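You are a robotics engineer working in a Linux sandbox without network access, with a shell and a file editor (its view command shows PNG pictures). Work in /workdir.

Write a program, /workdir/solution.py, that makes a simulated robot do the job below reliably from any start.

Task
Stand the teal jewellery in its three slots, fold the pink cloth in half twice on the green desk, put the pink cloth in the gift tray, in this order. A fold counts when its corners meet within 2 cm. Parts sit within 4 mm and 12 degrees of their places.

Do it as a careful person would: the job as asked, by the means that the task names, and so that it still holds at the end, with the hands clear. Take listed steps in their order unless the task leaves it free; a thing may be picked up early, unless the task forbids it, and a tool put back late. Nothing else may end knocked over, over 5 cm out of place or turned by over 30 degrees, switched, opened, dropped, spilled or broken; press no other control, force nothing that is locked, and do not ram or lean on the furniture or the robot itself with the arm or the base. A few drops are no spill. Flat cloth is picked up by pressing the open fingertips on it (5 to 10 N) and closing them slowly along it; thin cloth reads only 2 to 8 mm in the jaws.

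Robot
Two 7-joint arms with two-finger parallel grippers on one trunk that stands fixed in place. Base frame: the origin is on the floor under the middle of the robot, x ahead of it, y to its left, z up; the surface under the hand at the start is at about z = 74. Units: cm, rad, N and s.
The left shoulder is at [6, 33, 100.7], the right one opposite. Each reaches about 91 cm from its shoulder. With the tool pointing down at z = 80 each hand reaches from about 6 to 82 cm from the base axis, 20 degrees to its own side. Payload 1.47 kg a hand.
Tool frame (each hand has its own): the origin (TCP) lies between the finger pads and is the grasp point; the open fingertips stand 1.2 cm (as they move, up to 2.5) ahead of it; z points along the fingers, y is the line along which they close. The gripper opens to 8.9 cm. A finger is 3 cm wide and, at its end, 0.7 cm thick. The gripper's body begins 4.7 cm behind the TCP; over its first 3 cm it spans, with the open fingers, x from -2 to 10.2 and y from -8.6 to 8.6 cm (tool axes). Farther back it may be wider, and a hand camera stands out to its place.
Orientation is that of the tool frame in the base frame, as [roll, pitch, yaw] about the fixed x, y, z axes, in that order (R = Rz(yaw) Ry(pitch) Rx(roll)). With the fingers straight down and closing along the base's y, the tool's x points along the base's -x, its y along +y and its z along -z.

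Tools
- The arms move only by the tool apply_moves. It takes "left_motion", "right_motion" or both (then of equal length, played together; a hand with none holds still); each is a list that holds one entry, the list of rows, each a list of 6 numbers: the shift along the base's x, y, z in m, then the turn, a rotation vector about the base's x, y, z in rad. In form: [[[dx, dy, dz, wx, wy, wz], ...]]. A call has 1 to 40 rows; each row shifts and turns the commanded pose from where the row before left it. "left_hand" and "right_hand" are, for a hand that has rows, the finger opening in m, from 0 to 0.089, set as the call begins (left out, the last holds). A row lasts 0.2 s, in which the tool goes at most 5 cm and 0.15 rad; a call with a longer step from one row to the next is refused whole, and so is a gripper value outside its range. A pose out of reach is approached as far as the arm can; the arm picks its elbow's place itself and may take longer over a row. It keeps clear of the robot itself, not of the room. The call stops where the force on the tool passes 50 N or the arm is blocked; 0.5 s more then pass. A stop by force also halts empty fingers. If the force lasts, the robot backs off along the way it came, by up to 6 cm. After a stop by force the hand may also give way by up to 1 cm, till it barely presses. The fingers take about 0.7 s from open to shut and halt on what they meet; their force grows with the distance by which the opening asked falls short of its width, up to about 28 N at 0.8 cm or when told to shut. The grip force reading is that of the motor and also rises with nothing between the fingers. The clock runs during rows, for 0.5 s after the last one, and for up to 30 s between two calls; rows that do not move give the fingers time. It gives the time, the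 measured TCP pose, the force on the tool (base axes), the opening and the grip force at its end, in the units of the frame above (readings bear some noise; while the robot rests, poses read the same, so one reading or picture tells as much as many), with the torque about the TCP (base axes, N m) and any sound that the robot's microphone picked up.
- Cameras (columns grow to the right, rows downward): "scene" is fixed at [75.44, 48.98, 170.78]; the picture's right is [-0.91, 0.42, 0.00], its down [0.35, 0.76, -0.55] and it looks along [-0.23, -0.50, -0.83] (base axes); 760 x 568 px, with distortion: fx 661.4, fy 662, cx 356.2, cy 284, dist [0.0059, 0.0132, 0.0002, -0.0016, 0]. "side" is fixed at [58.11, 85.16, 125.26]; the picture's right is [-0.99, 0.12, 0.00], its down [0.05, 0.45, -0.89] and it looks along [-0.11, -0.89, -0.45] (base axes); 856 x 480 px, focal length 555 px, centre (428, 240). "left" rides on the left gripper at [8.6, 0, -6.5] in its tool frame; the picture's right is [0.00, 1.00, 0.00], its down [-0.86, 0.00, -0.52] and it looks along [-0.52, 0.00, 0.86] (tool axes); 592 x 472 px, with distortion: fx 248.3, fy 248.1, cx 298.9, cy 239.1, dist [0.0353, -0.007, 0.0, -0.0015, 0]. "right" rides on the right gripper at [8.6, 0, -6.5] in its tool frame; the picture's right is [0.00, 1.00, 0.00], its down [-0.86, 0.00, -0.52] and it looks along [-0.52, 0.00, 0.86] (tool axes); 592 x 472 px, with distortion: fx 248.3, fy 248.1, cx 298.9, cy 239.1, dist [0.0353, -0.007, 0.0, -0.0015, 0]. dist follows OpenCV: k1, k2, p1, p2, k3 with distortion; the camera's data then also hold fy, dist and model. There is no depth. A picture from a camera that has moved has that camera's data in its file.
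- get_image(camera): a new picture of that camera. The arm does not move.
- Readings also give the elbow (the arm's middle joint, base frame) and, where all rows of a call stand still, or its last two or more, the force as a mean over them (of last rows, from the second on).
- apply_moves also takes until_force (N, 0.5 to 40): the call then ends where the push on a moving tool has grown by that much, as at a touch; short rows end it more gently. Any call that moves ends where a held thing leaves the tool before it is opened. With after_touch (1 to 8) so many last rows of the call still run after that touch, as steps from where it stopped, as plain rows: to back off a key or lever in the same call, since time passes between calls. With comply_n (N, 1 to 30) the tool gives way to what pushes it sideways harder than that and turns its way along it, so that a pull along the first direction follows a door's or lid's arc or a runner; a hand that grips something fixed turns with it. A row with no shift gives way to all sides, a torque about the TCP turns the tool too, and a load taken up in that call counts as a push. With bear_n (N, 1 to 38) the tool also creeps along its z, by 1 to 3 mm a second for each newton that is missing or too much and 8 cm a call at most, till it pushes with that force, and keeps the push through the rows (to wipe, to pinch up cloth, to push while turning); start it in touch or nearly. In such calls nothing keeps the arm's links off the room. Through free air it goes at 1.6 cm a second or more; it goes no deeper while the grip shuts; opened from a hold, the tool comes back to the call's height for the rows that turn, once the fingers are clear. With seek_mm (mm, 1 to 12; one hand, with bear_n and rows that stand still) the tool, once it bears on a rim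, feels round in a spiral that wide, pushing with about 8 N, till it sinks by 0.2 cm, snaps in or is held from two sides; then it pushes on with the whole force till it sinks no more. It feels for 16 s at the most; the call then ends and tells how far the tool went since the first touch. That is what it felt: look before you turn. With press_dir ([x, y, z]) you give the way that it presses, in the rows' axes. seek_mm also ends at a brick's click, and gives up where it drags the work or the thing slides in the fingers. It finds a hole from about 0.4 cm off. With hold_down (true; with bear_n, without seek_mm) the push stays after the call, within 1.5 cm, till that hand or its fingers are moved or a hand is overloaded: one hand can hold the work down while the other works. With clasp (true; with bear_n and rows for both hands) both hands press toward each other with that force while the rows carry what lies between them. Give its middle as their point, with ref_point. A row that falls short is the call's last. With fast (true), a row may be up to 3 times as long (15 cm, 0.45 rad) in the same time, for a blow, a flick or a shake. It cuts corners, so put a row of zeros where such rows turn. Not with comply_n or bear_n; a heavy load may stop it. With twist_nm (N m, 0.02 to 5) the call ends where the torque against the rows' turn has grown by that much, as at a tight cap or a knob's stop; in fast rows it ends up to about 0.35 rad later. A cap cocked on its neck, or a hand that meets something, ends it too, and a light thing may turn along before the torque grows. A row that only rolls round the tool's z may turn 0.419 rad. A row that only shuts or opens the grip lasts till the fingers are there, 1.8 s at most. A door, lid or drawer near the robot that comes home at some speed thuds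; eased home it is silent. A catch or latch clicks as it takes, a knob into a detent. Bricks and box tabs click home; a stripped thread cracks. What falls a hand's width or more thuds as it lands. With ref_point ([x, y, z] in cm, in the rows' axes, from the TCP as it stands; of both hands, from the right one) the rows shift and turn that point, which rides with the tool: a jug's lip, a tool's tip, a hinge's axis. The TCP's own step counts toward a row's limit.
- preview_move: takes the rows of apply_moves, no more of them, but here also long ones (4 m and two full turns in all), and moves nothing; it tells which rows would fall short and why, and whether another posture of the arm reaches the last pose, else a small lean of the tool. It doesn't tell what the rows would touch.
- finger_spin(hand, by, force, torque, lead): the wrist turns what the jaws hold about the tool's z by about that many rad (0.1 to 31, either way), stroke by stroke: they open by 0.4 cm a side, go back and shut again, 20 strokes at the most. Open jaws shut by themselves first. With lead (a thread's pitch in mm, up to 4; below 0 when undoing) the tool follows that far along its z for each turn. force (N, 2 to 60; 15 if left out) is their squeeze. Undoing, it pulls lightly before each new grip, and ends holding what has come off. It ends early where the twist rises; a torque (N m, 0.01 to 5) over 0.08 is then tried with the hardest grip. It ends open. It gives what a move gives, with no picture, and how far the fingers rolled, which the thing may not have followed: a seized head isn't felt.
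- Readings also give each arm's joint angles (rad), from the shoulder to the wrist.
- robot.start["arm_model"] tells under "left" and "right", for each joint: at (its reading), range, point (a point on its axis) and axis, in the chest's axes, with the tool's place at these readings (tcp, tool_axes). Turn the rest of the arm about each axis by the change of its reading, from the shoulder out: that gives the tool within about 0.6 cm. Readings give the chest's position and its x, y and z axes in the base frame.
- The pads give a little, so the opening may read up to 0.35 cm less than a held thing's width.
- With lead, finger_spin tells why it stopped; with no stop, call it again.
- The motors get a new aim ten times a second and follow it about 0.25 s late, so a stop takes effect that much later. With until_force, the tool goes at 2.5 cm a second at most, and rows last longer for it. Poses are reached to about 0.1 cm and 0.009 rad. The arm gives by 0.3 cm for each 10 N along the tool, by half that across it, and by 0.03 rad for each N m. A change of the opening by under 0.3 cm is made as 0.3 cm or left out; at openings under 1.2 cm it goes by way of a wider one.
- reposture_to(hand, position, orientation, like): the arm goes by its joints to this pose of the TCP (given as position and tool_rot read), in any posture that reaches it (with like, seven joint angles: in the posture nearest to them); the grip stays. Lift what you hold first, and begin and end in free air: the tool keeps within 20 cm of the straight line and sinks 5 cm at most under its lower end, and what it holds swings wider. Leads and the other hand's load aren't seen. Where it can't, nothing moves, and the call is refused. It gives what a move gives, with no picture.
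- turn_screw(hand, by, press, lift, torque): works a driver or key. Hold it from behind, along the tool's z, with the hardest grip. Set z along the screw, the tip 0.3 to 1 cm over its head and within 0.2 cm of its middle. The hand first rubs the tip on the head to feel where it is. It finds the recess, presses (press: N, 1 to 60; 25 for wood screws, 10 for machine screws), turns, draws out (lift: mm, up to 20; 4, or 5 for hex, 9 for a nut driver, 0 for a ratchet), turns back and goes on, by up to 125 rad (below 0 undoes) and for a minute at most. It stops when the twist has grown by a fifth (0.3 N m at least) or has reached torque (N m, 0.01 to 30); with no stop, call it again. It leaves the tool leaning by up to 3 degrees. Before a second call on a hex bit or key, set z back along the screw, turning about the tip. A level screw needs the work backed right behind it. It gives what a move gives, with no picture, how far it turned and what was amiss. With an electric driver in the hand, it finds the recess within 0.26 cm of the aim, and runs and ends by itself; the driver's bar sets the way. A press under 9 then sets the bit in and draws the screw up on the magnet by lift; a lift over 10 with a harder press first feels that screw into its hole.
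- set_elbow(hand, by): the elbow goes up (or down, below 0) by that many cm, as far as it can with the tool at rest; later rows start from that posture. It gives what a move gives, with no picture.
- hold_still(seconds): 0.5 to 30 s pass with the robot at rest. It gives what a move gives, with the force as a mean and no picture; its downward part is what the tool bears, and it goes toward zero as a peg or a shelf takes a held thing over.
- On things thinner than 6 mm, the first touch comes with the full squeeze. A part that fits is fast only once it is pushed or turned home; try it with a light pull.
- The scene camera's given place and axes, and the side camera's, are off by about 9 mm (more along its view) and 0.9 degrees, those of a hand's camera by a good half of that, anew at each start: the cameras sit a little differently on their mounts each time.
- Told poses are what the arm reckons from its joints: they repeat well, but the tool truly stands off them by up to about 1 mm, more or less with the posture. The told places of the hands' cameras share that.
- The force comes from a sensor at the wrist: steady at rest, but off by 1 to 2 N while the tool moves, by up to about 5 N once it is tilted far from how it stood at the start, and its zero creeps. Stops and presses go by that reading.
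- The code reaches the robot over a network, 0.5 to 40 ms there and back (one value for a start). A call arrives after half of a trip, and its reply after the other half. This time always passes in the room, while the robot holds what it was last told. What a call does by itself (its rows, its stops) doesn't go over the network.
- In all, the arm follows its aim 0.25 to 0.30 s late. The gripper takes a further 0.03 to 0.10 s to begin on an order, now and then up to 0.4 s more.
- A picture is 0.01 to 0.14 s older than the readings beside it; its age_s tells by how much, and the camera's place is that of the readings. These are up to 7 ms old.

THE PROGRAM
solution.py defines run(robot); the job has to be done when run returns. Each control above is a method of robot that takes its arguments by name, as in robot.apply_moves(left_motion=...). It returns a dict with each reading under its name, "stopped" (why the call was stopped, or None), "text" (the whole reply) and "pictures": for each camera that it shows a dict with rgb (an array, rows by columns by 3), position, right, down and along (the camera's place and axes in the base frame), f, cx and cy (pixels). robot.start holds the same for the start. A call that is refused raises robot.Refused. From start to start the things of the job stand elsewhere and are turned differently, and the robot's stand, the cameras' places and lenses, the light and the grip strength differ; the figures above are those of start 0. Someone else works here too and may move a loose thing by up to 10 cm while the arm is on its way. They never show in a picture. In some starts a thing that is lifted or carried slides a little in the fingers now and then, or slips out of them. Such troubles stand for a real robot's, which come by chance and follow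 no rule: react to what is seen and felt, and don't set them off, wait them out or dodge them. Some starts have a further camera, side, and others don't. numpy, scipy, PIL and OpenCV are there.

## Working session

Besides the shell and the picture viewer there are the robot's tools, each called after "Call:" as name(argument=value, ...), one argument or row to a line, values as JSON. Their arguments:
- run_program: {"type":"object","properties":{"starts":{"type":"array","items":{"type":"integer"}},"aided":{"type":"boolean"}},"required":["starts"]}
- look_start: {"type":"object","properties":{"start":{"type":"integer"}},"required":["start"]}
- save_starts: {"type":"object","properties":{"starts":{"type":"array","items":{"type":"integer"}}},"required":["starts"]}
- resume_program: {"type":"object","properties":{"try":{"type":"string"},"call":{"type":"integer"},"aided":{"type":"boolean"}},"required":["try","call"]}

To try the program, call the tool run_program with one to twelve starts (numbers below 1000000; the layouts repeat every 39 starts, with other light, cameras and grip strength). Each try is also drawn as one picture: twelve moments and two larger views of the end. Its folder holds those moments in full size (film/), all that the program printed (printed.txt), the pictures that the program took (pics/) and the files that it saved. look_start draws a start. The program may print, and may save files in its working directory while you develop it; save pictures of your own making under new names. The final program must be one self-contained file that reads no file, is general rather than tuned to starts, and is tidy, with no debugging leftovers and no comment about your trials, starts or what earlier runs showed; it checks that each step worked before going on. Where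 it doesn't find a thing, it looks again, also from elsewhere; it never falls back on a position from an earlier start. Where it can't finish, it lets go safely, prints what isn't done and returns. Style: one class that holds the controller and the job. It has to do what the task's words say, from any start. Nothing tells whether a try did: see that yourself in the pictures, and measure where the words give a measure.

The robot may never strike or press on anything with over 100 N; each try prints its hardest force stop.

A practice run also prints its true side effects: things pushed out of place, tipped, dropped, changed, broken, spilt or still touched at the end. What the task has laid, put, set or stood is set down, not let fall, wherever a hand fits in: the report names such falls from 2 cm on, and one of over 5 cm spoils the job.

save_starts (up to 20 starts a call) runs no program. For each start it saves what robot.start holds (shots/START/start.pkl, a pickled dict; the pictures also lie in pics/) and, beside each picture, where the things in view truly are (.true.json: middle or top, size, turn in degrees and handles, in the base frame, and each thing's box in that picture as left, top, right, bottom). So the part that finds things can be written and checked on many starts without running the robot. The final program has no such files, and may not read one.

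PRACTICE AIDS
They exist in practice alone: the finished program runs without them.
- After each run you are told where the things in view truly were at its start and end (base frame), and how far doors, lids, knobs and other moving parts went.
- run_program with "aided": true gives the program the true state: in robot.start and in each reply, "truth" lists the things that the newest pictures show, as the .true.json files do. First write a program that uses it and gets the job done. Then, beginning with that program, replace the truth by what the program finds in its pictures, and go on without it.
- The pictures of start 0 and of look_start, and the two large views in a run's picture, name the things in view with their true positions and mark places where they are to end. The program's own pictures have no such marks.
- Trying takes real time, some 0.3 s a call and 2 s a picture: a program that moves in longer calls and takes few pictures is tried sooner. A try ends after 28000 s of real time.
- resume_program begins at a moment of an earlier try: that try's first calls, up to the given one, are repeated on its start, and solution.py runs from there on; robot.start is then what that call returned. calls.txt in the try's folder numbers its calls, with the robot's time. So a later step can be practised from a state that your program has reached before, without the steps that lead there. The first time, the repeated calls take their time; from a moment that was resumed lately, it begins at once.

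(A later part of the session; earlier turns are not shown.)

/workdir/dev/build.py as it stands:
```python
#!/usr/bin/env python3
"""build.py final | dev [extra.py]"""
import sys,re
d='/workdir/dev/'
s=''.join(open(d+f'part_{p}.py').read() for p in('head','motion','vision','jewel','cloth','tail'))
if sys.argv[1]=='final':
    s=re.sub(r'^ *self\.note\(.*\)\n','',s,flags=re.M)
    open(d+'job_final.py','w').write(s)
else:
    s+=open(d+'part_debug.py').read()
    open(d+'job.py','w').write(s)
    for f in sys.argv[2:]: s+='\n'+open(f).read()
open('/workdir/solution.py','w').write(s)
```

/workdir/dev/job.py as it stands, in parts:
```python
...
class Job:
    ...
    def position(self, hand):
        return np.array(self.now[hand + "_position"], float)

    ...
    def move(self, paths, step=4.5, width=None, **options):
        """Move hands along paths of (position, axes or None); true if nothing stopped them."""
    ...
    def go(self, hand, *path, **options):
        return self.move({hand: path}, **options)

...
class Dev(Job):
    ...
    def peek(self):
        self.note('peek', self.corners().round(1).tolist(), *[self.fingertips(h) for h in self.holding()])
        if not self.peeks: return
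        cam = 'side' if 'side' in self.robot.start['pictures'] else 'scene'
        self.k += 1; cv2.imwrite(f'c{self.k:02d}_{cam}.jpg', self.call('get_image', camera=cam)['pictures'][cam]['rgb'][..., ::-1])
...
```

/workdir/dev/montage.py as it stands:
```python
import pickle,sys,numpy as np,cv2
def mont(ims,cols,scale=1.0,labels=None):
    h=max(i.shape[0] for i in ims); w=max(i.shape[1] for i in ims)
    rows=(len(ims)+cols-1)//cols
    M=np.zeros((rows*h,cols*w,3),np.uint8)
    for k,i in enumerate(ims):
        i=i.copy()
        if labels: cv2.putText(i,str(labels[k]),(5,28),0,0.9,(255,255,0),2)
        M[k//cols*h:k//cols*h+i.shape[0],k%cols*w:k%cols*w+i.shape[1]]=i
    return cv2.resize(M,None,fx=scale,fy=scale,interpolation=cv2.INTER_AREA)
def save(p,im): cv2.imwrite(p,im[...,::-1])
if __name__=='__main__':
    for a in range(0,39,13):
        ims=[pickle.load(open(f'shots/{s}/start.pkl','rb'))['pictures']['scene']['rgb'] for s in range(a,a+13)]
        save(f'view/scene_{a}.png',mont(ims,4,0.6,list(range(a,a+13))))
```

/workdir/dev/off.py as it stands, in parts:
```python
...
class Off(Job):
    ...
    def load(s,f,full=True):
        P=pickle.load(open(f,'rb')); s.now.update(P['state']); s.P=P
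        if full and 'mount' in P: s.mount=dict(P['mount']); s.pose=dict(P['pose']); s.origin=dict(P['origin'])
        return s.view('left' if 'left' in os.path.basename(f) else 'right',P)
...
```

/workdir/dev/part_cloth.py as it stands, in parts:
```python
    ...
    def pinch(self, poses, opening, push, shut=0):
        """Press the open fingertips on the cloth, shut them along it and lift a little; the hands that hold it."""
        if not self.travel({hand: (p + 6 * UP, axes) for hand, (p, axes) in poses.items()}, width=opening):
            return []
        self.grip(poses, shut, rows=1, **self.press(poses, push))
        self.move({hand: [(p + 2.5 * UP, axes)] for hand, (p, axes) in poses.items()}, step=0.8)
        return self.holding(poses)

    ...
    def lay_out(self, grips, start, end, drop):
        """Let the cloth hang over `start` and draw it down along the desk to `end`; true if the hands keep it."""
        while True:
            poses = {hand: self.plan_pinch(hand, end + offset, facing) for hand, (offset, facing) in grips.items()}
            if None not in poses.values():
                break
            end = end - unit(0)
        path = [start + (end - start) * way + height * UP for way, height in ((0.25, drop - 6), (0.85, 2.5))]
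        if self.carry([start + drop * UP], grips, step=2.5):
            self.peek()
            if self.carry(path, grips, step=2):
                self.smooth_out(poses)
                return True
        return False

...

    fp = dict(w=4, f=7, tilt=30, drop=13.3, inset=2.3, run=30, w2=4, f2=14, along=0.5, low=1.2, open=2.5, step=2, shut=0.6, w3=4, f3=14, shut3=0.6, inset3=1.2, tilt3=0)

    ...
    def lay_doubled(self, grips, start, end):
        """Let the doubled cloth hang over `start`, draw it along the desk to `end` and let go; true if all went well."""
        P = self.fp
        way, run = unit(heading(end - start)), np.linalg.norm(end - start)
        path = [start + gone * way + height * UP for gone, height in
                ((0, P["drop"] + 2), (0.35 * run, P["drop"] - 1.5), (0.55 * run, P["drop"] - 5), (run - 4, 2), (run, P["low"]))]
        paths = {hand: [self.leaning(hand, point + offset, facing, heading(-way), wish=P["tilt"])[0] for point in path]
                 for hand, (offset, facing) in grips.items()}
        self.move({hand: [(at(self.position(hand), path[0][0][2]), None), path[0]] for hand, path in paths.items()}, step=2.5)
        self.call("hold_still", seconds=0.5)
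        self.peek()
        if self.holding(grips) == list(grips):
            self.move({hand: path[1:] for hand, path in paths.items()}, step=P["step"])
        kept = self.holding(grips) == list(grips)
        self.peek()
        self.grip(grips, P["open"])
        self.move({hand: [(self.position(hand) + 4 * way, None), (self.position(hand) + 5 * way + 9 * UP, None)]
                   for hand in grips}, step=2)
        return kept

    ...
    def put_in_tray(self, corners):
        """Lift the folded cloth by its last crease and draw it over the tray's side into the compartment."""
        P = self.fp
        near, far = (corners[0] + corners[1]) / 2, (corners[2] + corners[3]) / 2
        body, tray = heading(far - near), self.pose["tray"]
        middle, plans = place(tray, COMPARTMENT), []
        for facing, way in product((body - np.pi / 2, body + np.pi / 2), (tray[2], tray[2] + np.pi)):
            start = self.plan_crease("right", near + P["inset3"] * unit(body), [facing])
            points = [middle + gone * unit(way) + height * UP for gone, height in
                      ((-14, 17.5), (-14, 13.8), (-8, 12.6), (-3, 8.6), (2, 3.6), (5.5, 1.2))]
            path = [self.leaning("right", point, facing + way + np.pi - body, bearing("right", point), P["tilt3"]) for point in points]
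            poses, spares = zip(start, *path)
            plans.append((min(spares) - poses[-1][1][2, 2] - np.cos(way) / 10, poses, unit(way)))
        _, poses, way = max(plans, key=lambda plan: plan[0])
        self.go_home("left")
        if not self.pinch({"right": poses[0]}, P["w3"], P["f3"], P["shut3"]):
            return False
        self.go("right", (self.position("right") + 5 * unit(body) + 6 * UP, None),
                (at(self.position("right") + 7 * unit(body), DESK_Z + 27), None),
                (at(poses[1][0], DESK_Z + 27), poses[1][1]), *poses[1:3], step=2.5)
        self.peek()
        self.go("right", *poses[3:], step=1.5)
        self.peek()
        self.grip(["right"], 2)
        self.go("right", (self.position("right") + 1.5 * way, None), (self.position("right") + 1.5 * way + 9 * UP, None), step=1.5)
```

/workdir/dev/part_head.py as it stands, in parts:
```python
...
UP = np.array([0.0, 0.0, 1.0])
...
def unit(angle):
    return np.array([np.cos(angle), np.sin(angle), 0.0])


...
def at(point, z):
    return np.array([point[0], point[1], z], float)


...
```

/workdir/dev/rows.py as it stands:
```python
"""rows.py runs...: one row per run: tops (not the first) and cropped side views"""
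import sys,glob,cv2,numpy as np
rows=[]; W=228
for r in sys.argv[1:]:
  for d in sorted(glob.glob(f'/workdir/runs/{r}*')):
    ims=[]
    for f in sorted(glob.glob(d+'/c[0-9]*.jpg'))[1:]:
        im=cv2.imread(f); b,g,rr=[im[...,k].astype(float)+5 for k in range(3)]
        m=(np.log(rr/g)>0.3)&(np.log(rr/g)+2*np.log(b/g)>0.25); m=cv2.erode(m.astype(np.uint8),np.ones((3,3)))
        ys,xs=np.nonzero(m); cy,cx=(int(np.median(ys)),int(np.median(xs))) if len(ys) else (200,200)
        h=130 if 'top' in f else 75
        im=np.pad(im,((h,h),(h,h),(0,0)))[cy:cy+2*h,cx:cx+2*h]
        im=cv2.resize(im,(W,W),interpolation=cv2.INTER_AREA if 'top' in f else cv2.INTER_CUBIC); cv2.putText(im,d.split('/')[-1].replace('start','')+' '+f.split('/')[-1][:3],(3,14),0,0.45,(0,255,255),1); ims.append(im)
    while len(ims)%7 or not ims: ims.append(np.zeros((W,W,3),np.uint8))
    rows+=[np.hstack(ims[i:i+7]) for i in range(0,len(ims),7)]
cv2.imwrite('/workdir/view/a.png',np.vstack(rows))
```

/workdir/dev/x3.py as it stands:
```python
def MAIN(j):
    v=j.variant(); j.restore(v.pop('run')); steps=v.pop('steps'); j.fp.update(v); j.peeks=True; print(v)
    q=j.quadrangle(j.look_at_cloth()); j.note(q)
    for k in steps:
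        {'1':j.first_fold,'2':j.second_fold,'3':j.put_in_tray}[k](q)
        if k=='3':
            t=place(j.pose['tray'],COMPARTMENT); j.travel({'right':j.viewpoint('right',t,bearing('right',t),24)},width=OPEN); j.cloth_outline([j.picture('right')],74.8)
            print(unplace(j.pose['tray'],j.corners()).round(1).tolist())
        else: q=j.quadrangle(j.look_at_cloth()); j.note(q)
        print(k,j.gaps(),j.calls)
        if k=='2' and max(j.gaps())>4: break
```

View /workdir/view/a.png

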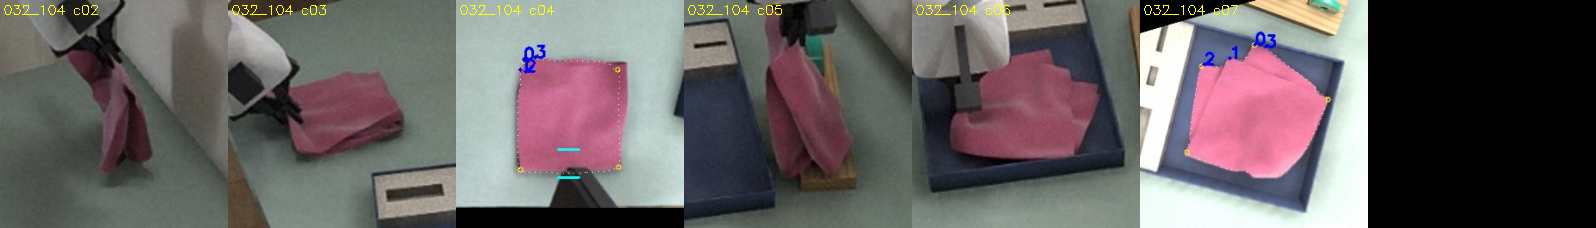

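```bash
cd /workdir; python3 - <<'E'
import json,glob
for s in (0,1,2,3,4,5,6,7):
    for f in glob.glob(f'shots/{s}/**/*scene*.true.json',recursive=True):
        T=json.load(open(f)); T=T if isinstance(T,list) else T.get('things',T)
        for t in T:
            if 'cloth' in t['name']: print(s,{k:v for k,v in t.items() if k not in('box','name')})
E
grep '^   ' runs/032_start104/log.txt | cut -c1-100 | sed -n 5,32p
```

```text
0 {'centre': [68.1, 21.7, 75.5], 'corners': [[64.6, 11.2, 74.7], [69.9, 10.8, 74.9], [74.2, 33.5, 74.4], [63.9, 30.3, 74.5]], 'top_z': 79.7, 'own_corners': [[70.0, 11.8, 74.1], [63.8, 19.8, 74.2], [74.2, 33.5, 74.4], [70.9, 28.4, 74.6]], 'lies_open': 0.25}
1 {'centre': [68.4, 13.4, 75.8], 'corners': [[64.3, 5.5, 74.6], [68.9, 3.0, 74.5], [73.3, 23.3, 75.0], [69.0, 25.6, 74.1]], 'top_z': 80.7, 'own_corners': [[69.6, 4.0, 74.1], [63.6, 10.7, 74.1], [71.7, 24.5, 74.1], [71.1, 21.0, 76.0]], 'lies_open': 0.18}
2 {'centre': [66.3, 12.3, 75.5], 'corners': [[63.4, 24.2, 74.6], [65.7, 0.7, 74.5], [71.2, -0.1, 74.1], [68.8, 24.8, 75.0]], 'top_z': 79.1, 'own_corners': [[71.2, -0.1, 74.1], [62.2, 10.0, 74.1], [68.1, 24.8, 74.1], [63.2, 20.2, 77.0]], 'lies_open': 0.22}
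3 {'centre': [61.0, 11.0, 75.7], 'corners': [[54.0, 21.5, 75.3], [58.9, 4.0, 74.1], [68.2, 3.7, 74.1], [66.7, 21.3, 74.1]], 'top_z': 80.0, 'own_corners': [[67.9, 5.0, 74.1], [58.1, 7.6, 74.1], [59.4, 23.1, 75.2], [66.7, 21.3, 74.1]], 'lies_open': 0.27}
4 {'centre': [55.7, 1.5, 75.6], 'corners': [[48.8, 10.2, 75.0], [55.4, -7.0, 74.1], [64.1, -5.5, 74.1], [53.6, 12.8, 74.3]], 'top_z': 79.4, 'own_corners': [[64.1, -5.5, 74.1], [54.4, -3.6, 74.1], [54.0, 12.6, 74.1], [53.9, 10.9, 75.3]], 'lies_open': 0.2}
5 {'centre': [70.9, 4.3, 76.0], 'corners': [[66.3, -3.9, 74.4], [70.7, -6.5, 74.1], [75.2, 13.6, 74.1], [71.4, 15.5, 74.4]], 'top_z': 81.1, 'own_corners': [[71.6, -5.4, 74.1], [65.2, 2.2, 74.1], [75.2, 13.6, 74.1], [70.5, 11.5, 76.1]], 'lies_open': 0.19}
6 {'centre': [73.1, 15.8, 75.5], 'corners': [[69.6, 4.1, 74.5], [75.1, 4.3, 74.1], [81.4, 25.0, 75.2], [74.8, 29.4, 74.3]], 'top_z': 79.8, 'own_corners': [[75.1, 4.3, 74.1], [67.6, 14.1, 74.1], [78.5, 27.0, 74.1], [79.1, 24.7, 74.1]], 'lies_open': 0.26}
7 {'centre': [63.7, 19.6, 75.8], 'corners': [[59.5, 11.5, 74.5], [64.9, 10.0, 74.1], [69.5, 28.0, 74.1], [62.5, 28.5, 74.2]], 'top_z': 80.7, 'own_corners': [[64.9, 10.0, 74.1], [57.8, 17.9, 74.3], [69.5, 28.0, 74.1], [66.7, 26.6, 76.7]], 'lies_open': 0.18}
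    170.3 #6 apply r n2 [45.52 20.6  77.71] F [-0.1 -0.1 -0.2] w 5.99 0.1 q [ 0.73  0.92  0.31  1.25
    171.4 #7 apply r n3 [45.58 20.65 76.69] F [-0.3  0.   0. ] w 5.99 0.0 q [ 0.74  0.94  0.3   1.25
    172.6 #8 apply r n3 [45.76 20.87 76.26] F [-1.9 -1.6 12.3] w 6.1 4.1 q [ 0.74  0.96  0.3   1.24 
    178.1 #9 apply r n1 [45.97 20.84 76.64] F [ 0.5 -1.7 14. ] w 0.3 4.7 q [ 0.74  0.95  0.3   1.24 
    180.3 #10 apply r n4 [45.19 20.39 77.68] F [ 0.   0.1 -0.4] w 0.3 4.7 q [ 0.74  0.92  0.3   1.26
    184.7 #11 apply r n19 [66.79 13.64 91.51] F [ 0.2 -0.2 -0.1] w 0.3 5.0 q [ 0.55  0.88  0.32  1.0
    190.1 #14 apply r n19 [36.79 13.64 77.3 ] F [ 0.1 -0.2 -0.3] w 0.3 4.6 q [ 0.83  0.53  0.29  2.0
    191.5 #16 apply r n3 [36.76 13.65 77.29] F [ 0.1 -0.3 -0.3] w 2.48 0.1 q [ 0.83  0.53  0.3   2.0
    193.4 #17 apply r n7 [31.74 13.66 86.29] F [ 0.  -0.1 -0.3] w 2.48 0.1 q [ 0.83  0.28  0.41  2.1
    197.0 #18 apply l n15 [ 39.97  34.64 104.04] F [0.3 0.  0.5] w 8.88 0.0 q [-0.05 -0.94 -0.01  2.
    197.0 #18 apply r n15 [ 39.96   6.66 104.11] F [ 0.1 -0.2 -0.3] w 8.88 0.0 q [ 0.69 -0.08  0.33 
    199.4 #21 apply l n7 [ 34.01  40.02 104.05] F [0.  0.1 0.3] w 8.88 0.1 q [-0.11 -0.67 -0.1   2.4
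    203.6 #22 apply r n16 [36.32 13.69 82.57] F [ 0.1 -0.1 -0.2] w 4.0 0.1 q [ 0.76  0.47  0.26  1.8
    204.5 #23 apply r n2 [36.34 13.73 77.65] F [-0.6  0.3  0.2] w 4.0 0.0 q [ 0.78  0.56  0.23  1.88
    205.5 #24 apply r n2 [36.21 13.8  76.74] F [-0.3 -0.2  0. ] w 4.0 0.1 q [ 0.79  0.58  0.22  1.87
    206.6 #25 apply r n3 [36.57 13.88 76.44] F [ 1.2 -3.3 13.4] w 4.14 3.0 q [ 0.8   0.59  0.21  1.8
    207.8 #26 apply r n1 [36.26 14.36 76.74] F [-2.4  2.  14.8] w 0.37 27.8 q [ 0.8   0.59  0.22  1.
    208.9 #27 apply r n3 [36.23 13.13 77.92] F [-0.4 -0.2 -0.9] w 0.18 25.1 q [ 0.78  0.55  0.23  1.
    216.1 #28 apply r n33 [ 62.33 -24.42  90.73] F [-0.2 -0.2 -0.2] w 0.18 24.8 q [ 0.21  0.39 -0.07
    220.3 #30 apply r n18 [ 43.25 -19.63  78.1 ] F [ 0.2 -0.3 -0.1] w 0.18 25.2 q [ 0.35  0.12 -0.  
    221.7 #32 apply r n3 [ 43.25 -19.63  78.07] F [-0.1 -0.1 -0.3] w 2.0 0.2 q [ 0.35  0.12 -0.    2
    223.7 #33 apply r n7 [ 41.85 -19.25  87.03] F [-0.3 -0.1 -0.5] w 2.0 0.0 q [ 0.36 -0.14  0.01  2
    228.0 #34 apply r n19 [ 48.6  -20.98  98.32] F [-0.4 -0.2 -0.5] w 8.88 0.1 q [ 0.44 -0.1  -0.16 
```

```bash
cd /workdir; python3 - <<'E'
import re
p='dev/part_cloth.py'; s=open(p).read()
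s=s.replace('shut=0.6, w3=4, f3=14, shut3=0.6, inset3=1.2, tilt3=0)','shut=0, w3=6, f3=14, shut3=0, inset3=2.2, tilt3=0, out=4, hang=10, out3=3)')
s=s.replace('''(self.position(hand) + 4 * way, None), (self.position(hand) + 5 * way + 9 * UP, None)]''','''(self.position(hand) + P["out"] * way, None), (self.position(hand) + (P["out"] + 1) * way + 9 * UP, None)]''')
s=s.replace('''((-14, 17.5), (-14, 13.8), (-8, 12.6), (-3, 8.6), (2, 3.6), (5.5, 1.2))]''','''((-12, P["hang"] + 5), (-12, P["hang"] + 2), (-7, P["hang"] + 0.8), (-3, P["hang"] - 3), (1, 3), (4.3, 1.0))]''')
s=s.replace('''        self.go("right", (self.position("right") + 5 * unit(body) + 6 * UP, None),''','''        self.peek()
        self.go("right", (self.position("right") + 5 * unit(body) + 6 * UP, None),''')
s=s.replace('''(self.position("right") + 1.5 * way, None), (self.position("right") + 1.5 * way + 9 * UP, None), step=1.5)''','''(self.position("right") + P["out3"] * way, None), (self.position("right") + P["out3"] * way + 9 * UP, None), step=1.5)''')
s=s.replace('''        self.move({hand: [(p + 2.5 * UP, axes)] for hand, (p, axes) in poses.items()}, step=0.8)
''','''        self.move({hand: [(at(self.position(hand), p[2] + 2.5), None)] for hand, (p, axes) in poses.items()}, step=0.8)
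''')
open(p,'w').write(s)
E
python3 dev/build.py dev dev/x3.py
cat > dev/variants.json <<'E'
[{"run":"028_start104","steps":"23","w2":8,"out":6,"drop":11.5},
 {"run":"028_start104","steps":"23","w2":7,"f2":8,"out":5.5,"drop":12,"along":0.58}]
E
```

```text
(no output)
```

Call:
resume_program(
  try="028_start104",
  call=91,
  aided=true,
)

```text
start 104: the program ran to its end; ended at 230 s after 36 calls; force stops 0; side effects: none; picture: runs/034_start104/film.png
truly, at the start (base frame, cm): blue gift tray middle [49.5, -17.7, 75.4], turned -14.0 degrees; teal resin bangle middle [37.5, 26.7, 78.2], turned 100.0 degrees; teal resin ring middle [38.8, 19.4, 76.5], turned 100.0 degrees; teal resin pendant middle [39.7, 14.2, 76.7], turned 100.0 degrees; pink cloth middle [61.8, 19.8, 75.6], its own corners [[64.3, 10.0, 74.1], [56.7, 16.1, 74.1], [64.7, 31.3, 74.1], [68.5, 28.9, 74.1]], 27% lying open; green desk top [54.9, -6.2, 74.0], turned -90.0 degrees; gift tray top [48.6, -21.3, 74.4], turned -14.0 degrees; jewellery rest middle [38.4, 21.5, 75.0], turned -80.0 degrees
truly, at the end (base frame, cm): blue gift tray middle [49.5, -17.7, 75.4], turned -14.0 degrees; teal resin bangle middle [67.7, -19.1, 78.2], turned 70.0 degrees; teal resin ring middle [65.1, -26.1, 76.5], turned 70.0 degrees; teal resin pendant middle [63.3, -31.1, 76.7], turned 70.0 degrees; pink cloth middle [47.6, -20.9, 74.8], its own corners [[55.9, -15.3, 74.5], [55.4, -15.5, 74.7], [56.1, -16.5, 74.5], [55.8, -16.6, 74.6]], 26% lying open; green desk top [54.9, -6.2, 74.0], turned -90.0 degrees; gift tray top [48.6, -21.3, 74.4], turned -14.0 degrees; jewellery rest middle [65.9, -24.1, 75.0], turned -110.0 degrees
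{'w2': 8, 'out': 6, 'drop': 11.5}
2 [0.4, 0.4, 1.1, 1.4, 0.8, 1.4] 20
[[5.6, 3.7, 74.5], [5.2, 3.3, 74.7], [6.1, 2.5, 74.5], [5.9, 2.4, 74.6]]
3 [0.5, 1.2, 0.3, 1.3, 1.2, 1.2] 36
```

Call:
resume_program(
  try="028_start104",
  call=91,
  aided=true,
)

```text
start 104: the program ran to its end; ended at 229 s after 36 calls; force stops 0; side effects: none; picture: runs/035_start104/film.png
truly, at the start (base frame, cm): blue gift tray middle [49.5, -17.7, 75.4], turned -14.0 degrees; teal resin bangle middle [37.5, 26.7, 78.2], turned 100.0 degrees; teal resin ring middle [38.8, 19.4, 76.5], turned 100.0 degrees; teal resin pendant middle [39.7, 14.2, 76.7], turned 100.0 degrees; pink cloth middle [61.8, 19.8, 75.6], its own corners [[64.3, 10.0, 74.1], [56.7, 16.1, 74.1], [64.7, 31.3, 74.1], [68.5, 28.9, 74.1]], 27% lying open; green desk top [54.9, -6.2, 74.0], turned -90.0 degrees; gift tray top [48.6, -21.3, 74.4], turned -14.0 degrees; jewellery rest middle [38.4, 21.5, 75.0], turned -80.0 degrees
truly, at the end (base frame, cm): blue gift tray middle [49.5, -17.7, 75.4], turned -14.0 degrees; teal resin bangle middle [67.7, -19.1, 78.2], turned 70.0 degrees; teal resin ring middle [65.1, -26.1, 76.5], turned 70.0 degrees; teal resin pendant middle [63.3, -31.1, 76.7], turned 70.0 degrees; pink cloth middle [47.7, -20.8, 74.9], its own corners [[56.8, -16.0, 74.5], [54.6, -15.2, 74.7], [56.1, -16.0, 74.5], [55.6, -16.1, 74.7]], 26% lying open; green desk top [54.9, -6.2, 74.0], turned -90.0 degrees; gift tray top [48.6, -21.3, 74.4], turned -14.0 degrees; jewellery rest middle [65.9, -24.1, 75.0], turned -110.0 degrees
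{'w2': 7, 'f2': 8, 'out': 5.5, 'drop': 12, 'along': 0.58}
2 [1.0, 1.3, 0.5, 2.1, 2.3, 1.1] 20
[[6.7, 3.2, 74.5], [4.3, 3.4, 74.7], [6.0, 3.0, 74.5], [5.5, 2.8, 74.7]]
3 [2.3, 1.7, 0.5, 1.2, 0.7, 1.3] 36
```

```bash
cd /workdir; python3 dev/rows.py 034 035; grep -hE 'PINCH|peek' runs/03[45]*/log.txt | cut -c1-200
```

```text
 177.4 #10 PINCH ['right'] 0.33
 182.8 #12 peek [[67.3, 20.1, 75.7], [68.3, 19.6, 76.2], [66.9, 19.4, 75.5], [67.9, 19.1, 75.5]] [67.92 13.73 87.54]
 187.3 #14 peek [[49.1, 21.3, 74.1], [48.7, 21.2, 74.3], [48.5, 20.8, 74.1], [49.2, 19.9, 74.1]] [38.02 13.6  75.15]
 210.8 #27 PINCH ['right'] 0.67
 210.8 #27 peek [[46.3, 21.7, 74.1], [45.8, 21.6, 74.3], [45.9, 21.0, 74.1], [46.6, 20.2, 74.1]] [36.68 13.81 75.51]
 218.3 #29 peek [[62.4, -17.0, 76.6], [63.4, -17.6, 76.6], [61.6, -18.2, 75.5], [62.3, -18.6, 75.9]] [ 60.32 -23.95  86.36]
 221.9 #31 peek [[55.9, -15.3, 74.5], [55.9, -15.8, 74.6], [56.0, -16.5, 74.5], [55.8, -16.6, 74.6]] [ 44.42 -19.95  75.43]
 179.7 #10 PINCH ['right'] 0.3
 184.9 #12 peek [[68.7, 18.2, 75.4], [69.6, 18.9, 76.5], [67.3, 18.6, 76.1], [69.5, 18.7, 76.6]] [67.95 13.61 87.94]
 190.1 #14 peek [[50.8, 18.4, 74.1], [49.9, 18.9, 74.3], [48.7, 19.4, 74.1], [48.8, 18.9, 74.2]] [38.01 13.64 75.19]
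 210.7 #27 PINCH ['right'] 0.55
 210.7 #27 peek [[48.7, 19.0, 74.1], [47.1, 19.3, 74.4], [46.6, 19.9, 74.1], [46.7, 19.3, 74.3]] [36.97 12.85 75.47]
 217.8 #29 peek [[61.0, -17.5, 75.2], [62.0, -17.4, 76.5], [61.3, -17.6, 75.7], [61.7, -18.0, 76.3]] [ 60.33 -23.96  86.45]
 221.4 #31 peek [[57.2, -15.9, 74.5], [55.9, -15.4, 74.8], [56.1, -16.0, 74.5], [55.6, -16.1, 74.6]] [ 44.41 -19.96  75.38]
```

View /workdir/view/a.png

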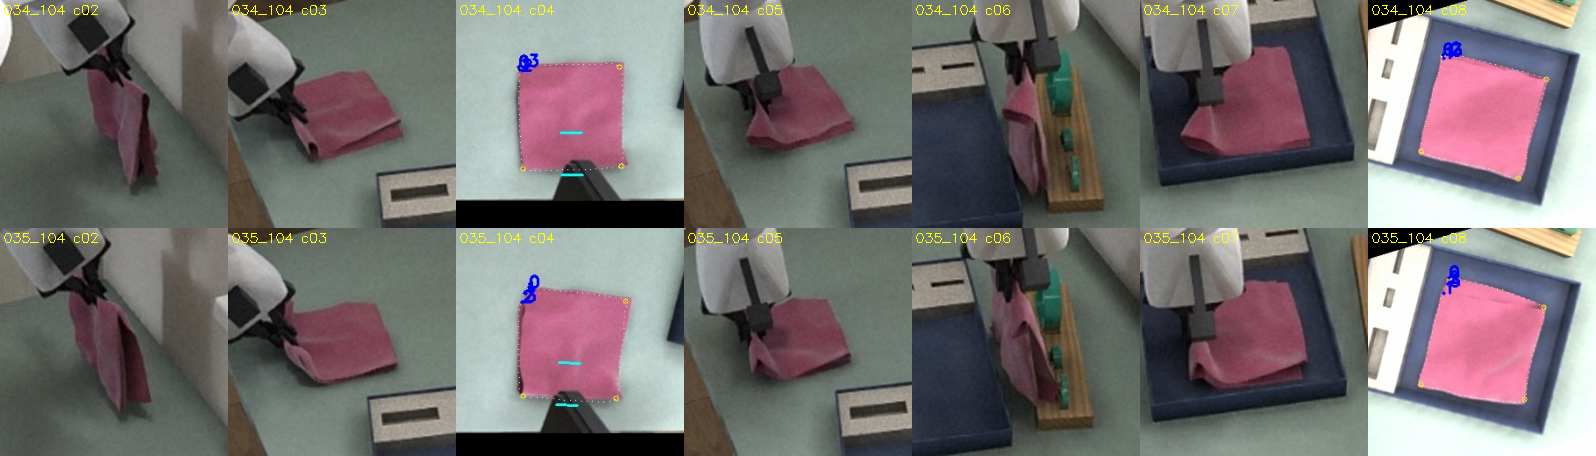

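```bash
cd /workdir; cat dev/truth.py; sed -n 1,40p dev/off.py; cat dev/t_plan.py | head -40; grep -h peek runs/027*/log.txt | cut -c1-200 | head -20
```

```text
import json,glob,pickle,numpy as np
def truth(s):
    T={}
    for f in glob.glob(f'/workdir/shots/{s}/pics/*.true.json'):
        for t in json.load(open(f))['things']: T[t['name']]=t
    return T
def start(s): return pickle.load(open(f'/workdir/shots/{s}/start.pkl','rb'))
"""offline Job"""
import sys,glob,pickle,time,os; sys.path.insert(0,'/workdir/dev')
from job import *
from montage import mont,save
import types
class Off(Job):
    def __init__(s,start=None):
        super().__init__(types.SimpleNamespace(start=start or {}))
    def note(s,*a): print(*a)
    def load(s,f,full=True):
        P=pickle.load(open(f,'rb')); s.now.update(P['state']); s.P=P
        if full and 'mount' in P: s.mount=dict(P['mount']); s.pose=dict(P['pose']); s.origin=dict(P['origin'])
        return s.view('left' if 'left' in os.path.basename(f) else 'right',P)
def tposes(T): return {'tray':np.r_[T['blue gift tray']['centre'][:2],np.radians(T['blue gift tray']['yaw'])],'rest':np.r_[T['jewellery rest']['centre'][:2],np.radians(T['jewellery rest']['yaw'])],'desk':np.r_[T['green desk']['top'][:2],0]}
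import sys; sys.path.insert(0,'/workdir/dev')
from lib import *
from truth import *
def margin(h,p,R):
    d=SH[h]-(p-24.7*R[:,2]); a=d@R[:,2]
    return 64.8-np.hypot(np.linalg.norm(d-a*R[:,2])-7.6,a)
HAND=np.array([(x,y,z) for x,y,z in [(11.3,2,-10.3),(11.3,-2,-10.3),(11.3,2,-6.3),(11.3,-2,-6.3),(-5.5,3,-8),(-5.5,-3,-8),(-5.5,3,-13),(-5.5,-3,-13),(0,7,-4),(0,-7,-4)]]+[(5.3*np.cos(a),5.3*np.sin(a),z) for a in np.arange(0,6.2,np.pi/4) for z in(-10,-13,-16,-19,-22)])
def room(p,R,cx):
    P=p+HAND@R.T
    return (np.where((P[:,2]>93)&(P[:,2]<99),cx+19.3,cx+25)-P[:,0]).min()
for s in range(39):
    T=truth(s); t=T['blue gift tray']; a=rad(t['yaw']); tc=np.array(t['centre']); cx=T['green desk']['top'][0]
    b=rad(T['jewellery rest']['yaw']); line=f'{s:2d} front {cx-25:.0f} tray yaw {t["yaw"]:5.0f}'; 
    for n,off in(('bangle',-5.5),('ring',2.07),('pendant',7.33)):
        c=np.array(T['teal resin '+n]['centre']); S=tc+off*U(a)+9.93*U(a+np.pi/2); S[2]=c[2]+0.5
        def best(c,ax,t,rm):
            o=[]
            for ph in(ax,ax+np.pi):
                R=tool(ph,rad(t),ph); p=c-3*R[:,2]
                o.append(min([min(margin('right',p+[0,0,dz],R),room(p+[0,0,dz],R,cx) if rm else 99) for dz in(0,3)]))
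            return max(o)
        m=[(best(c,b,t,0),best(S,a,t,1)) for t in range(0,45,5)]
        ok=[i for i,x in enumerate(m) if min(x)>1]
        if ok: line+=f' | {n[0]} {ok[0]*5:2d}           '
        else: line+=f' | {n[0]} XX {max(x[0] for x in m):4.1f} {max(x[1] for x in m):4.1f} '
    print(line)
```

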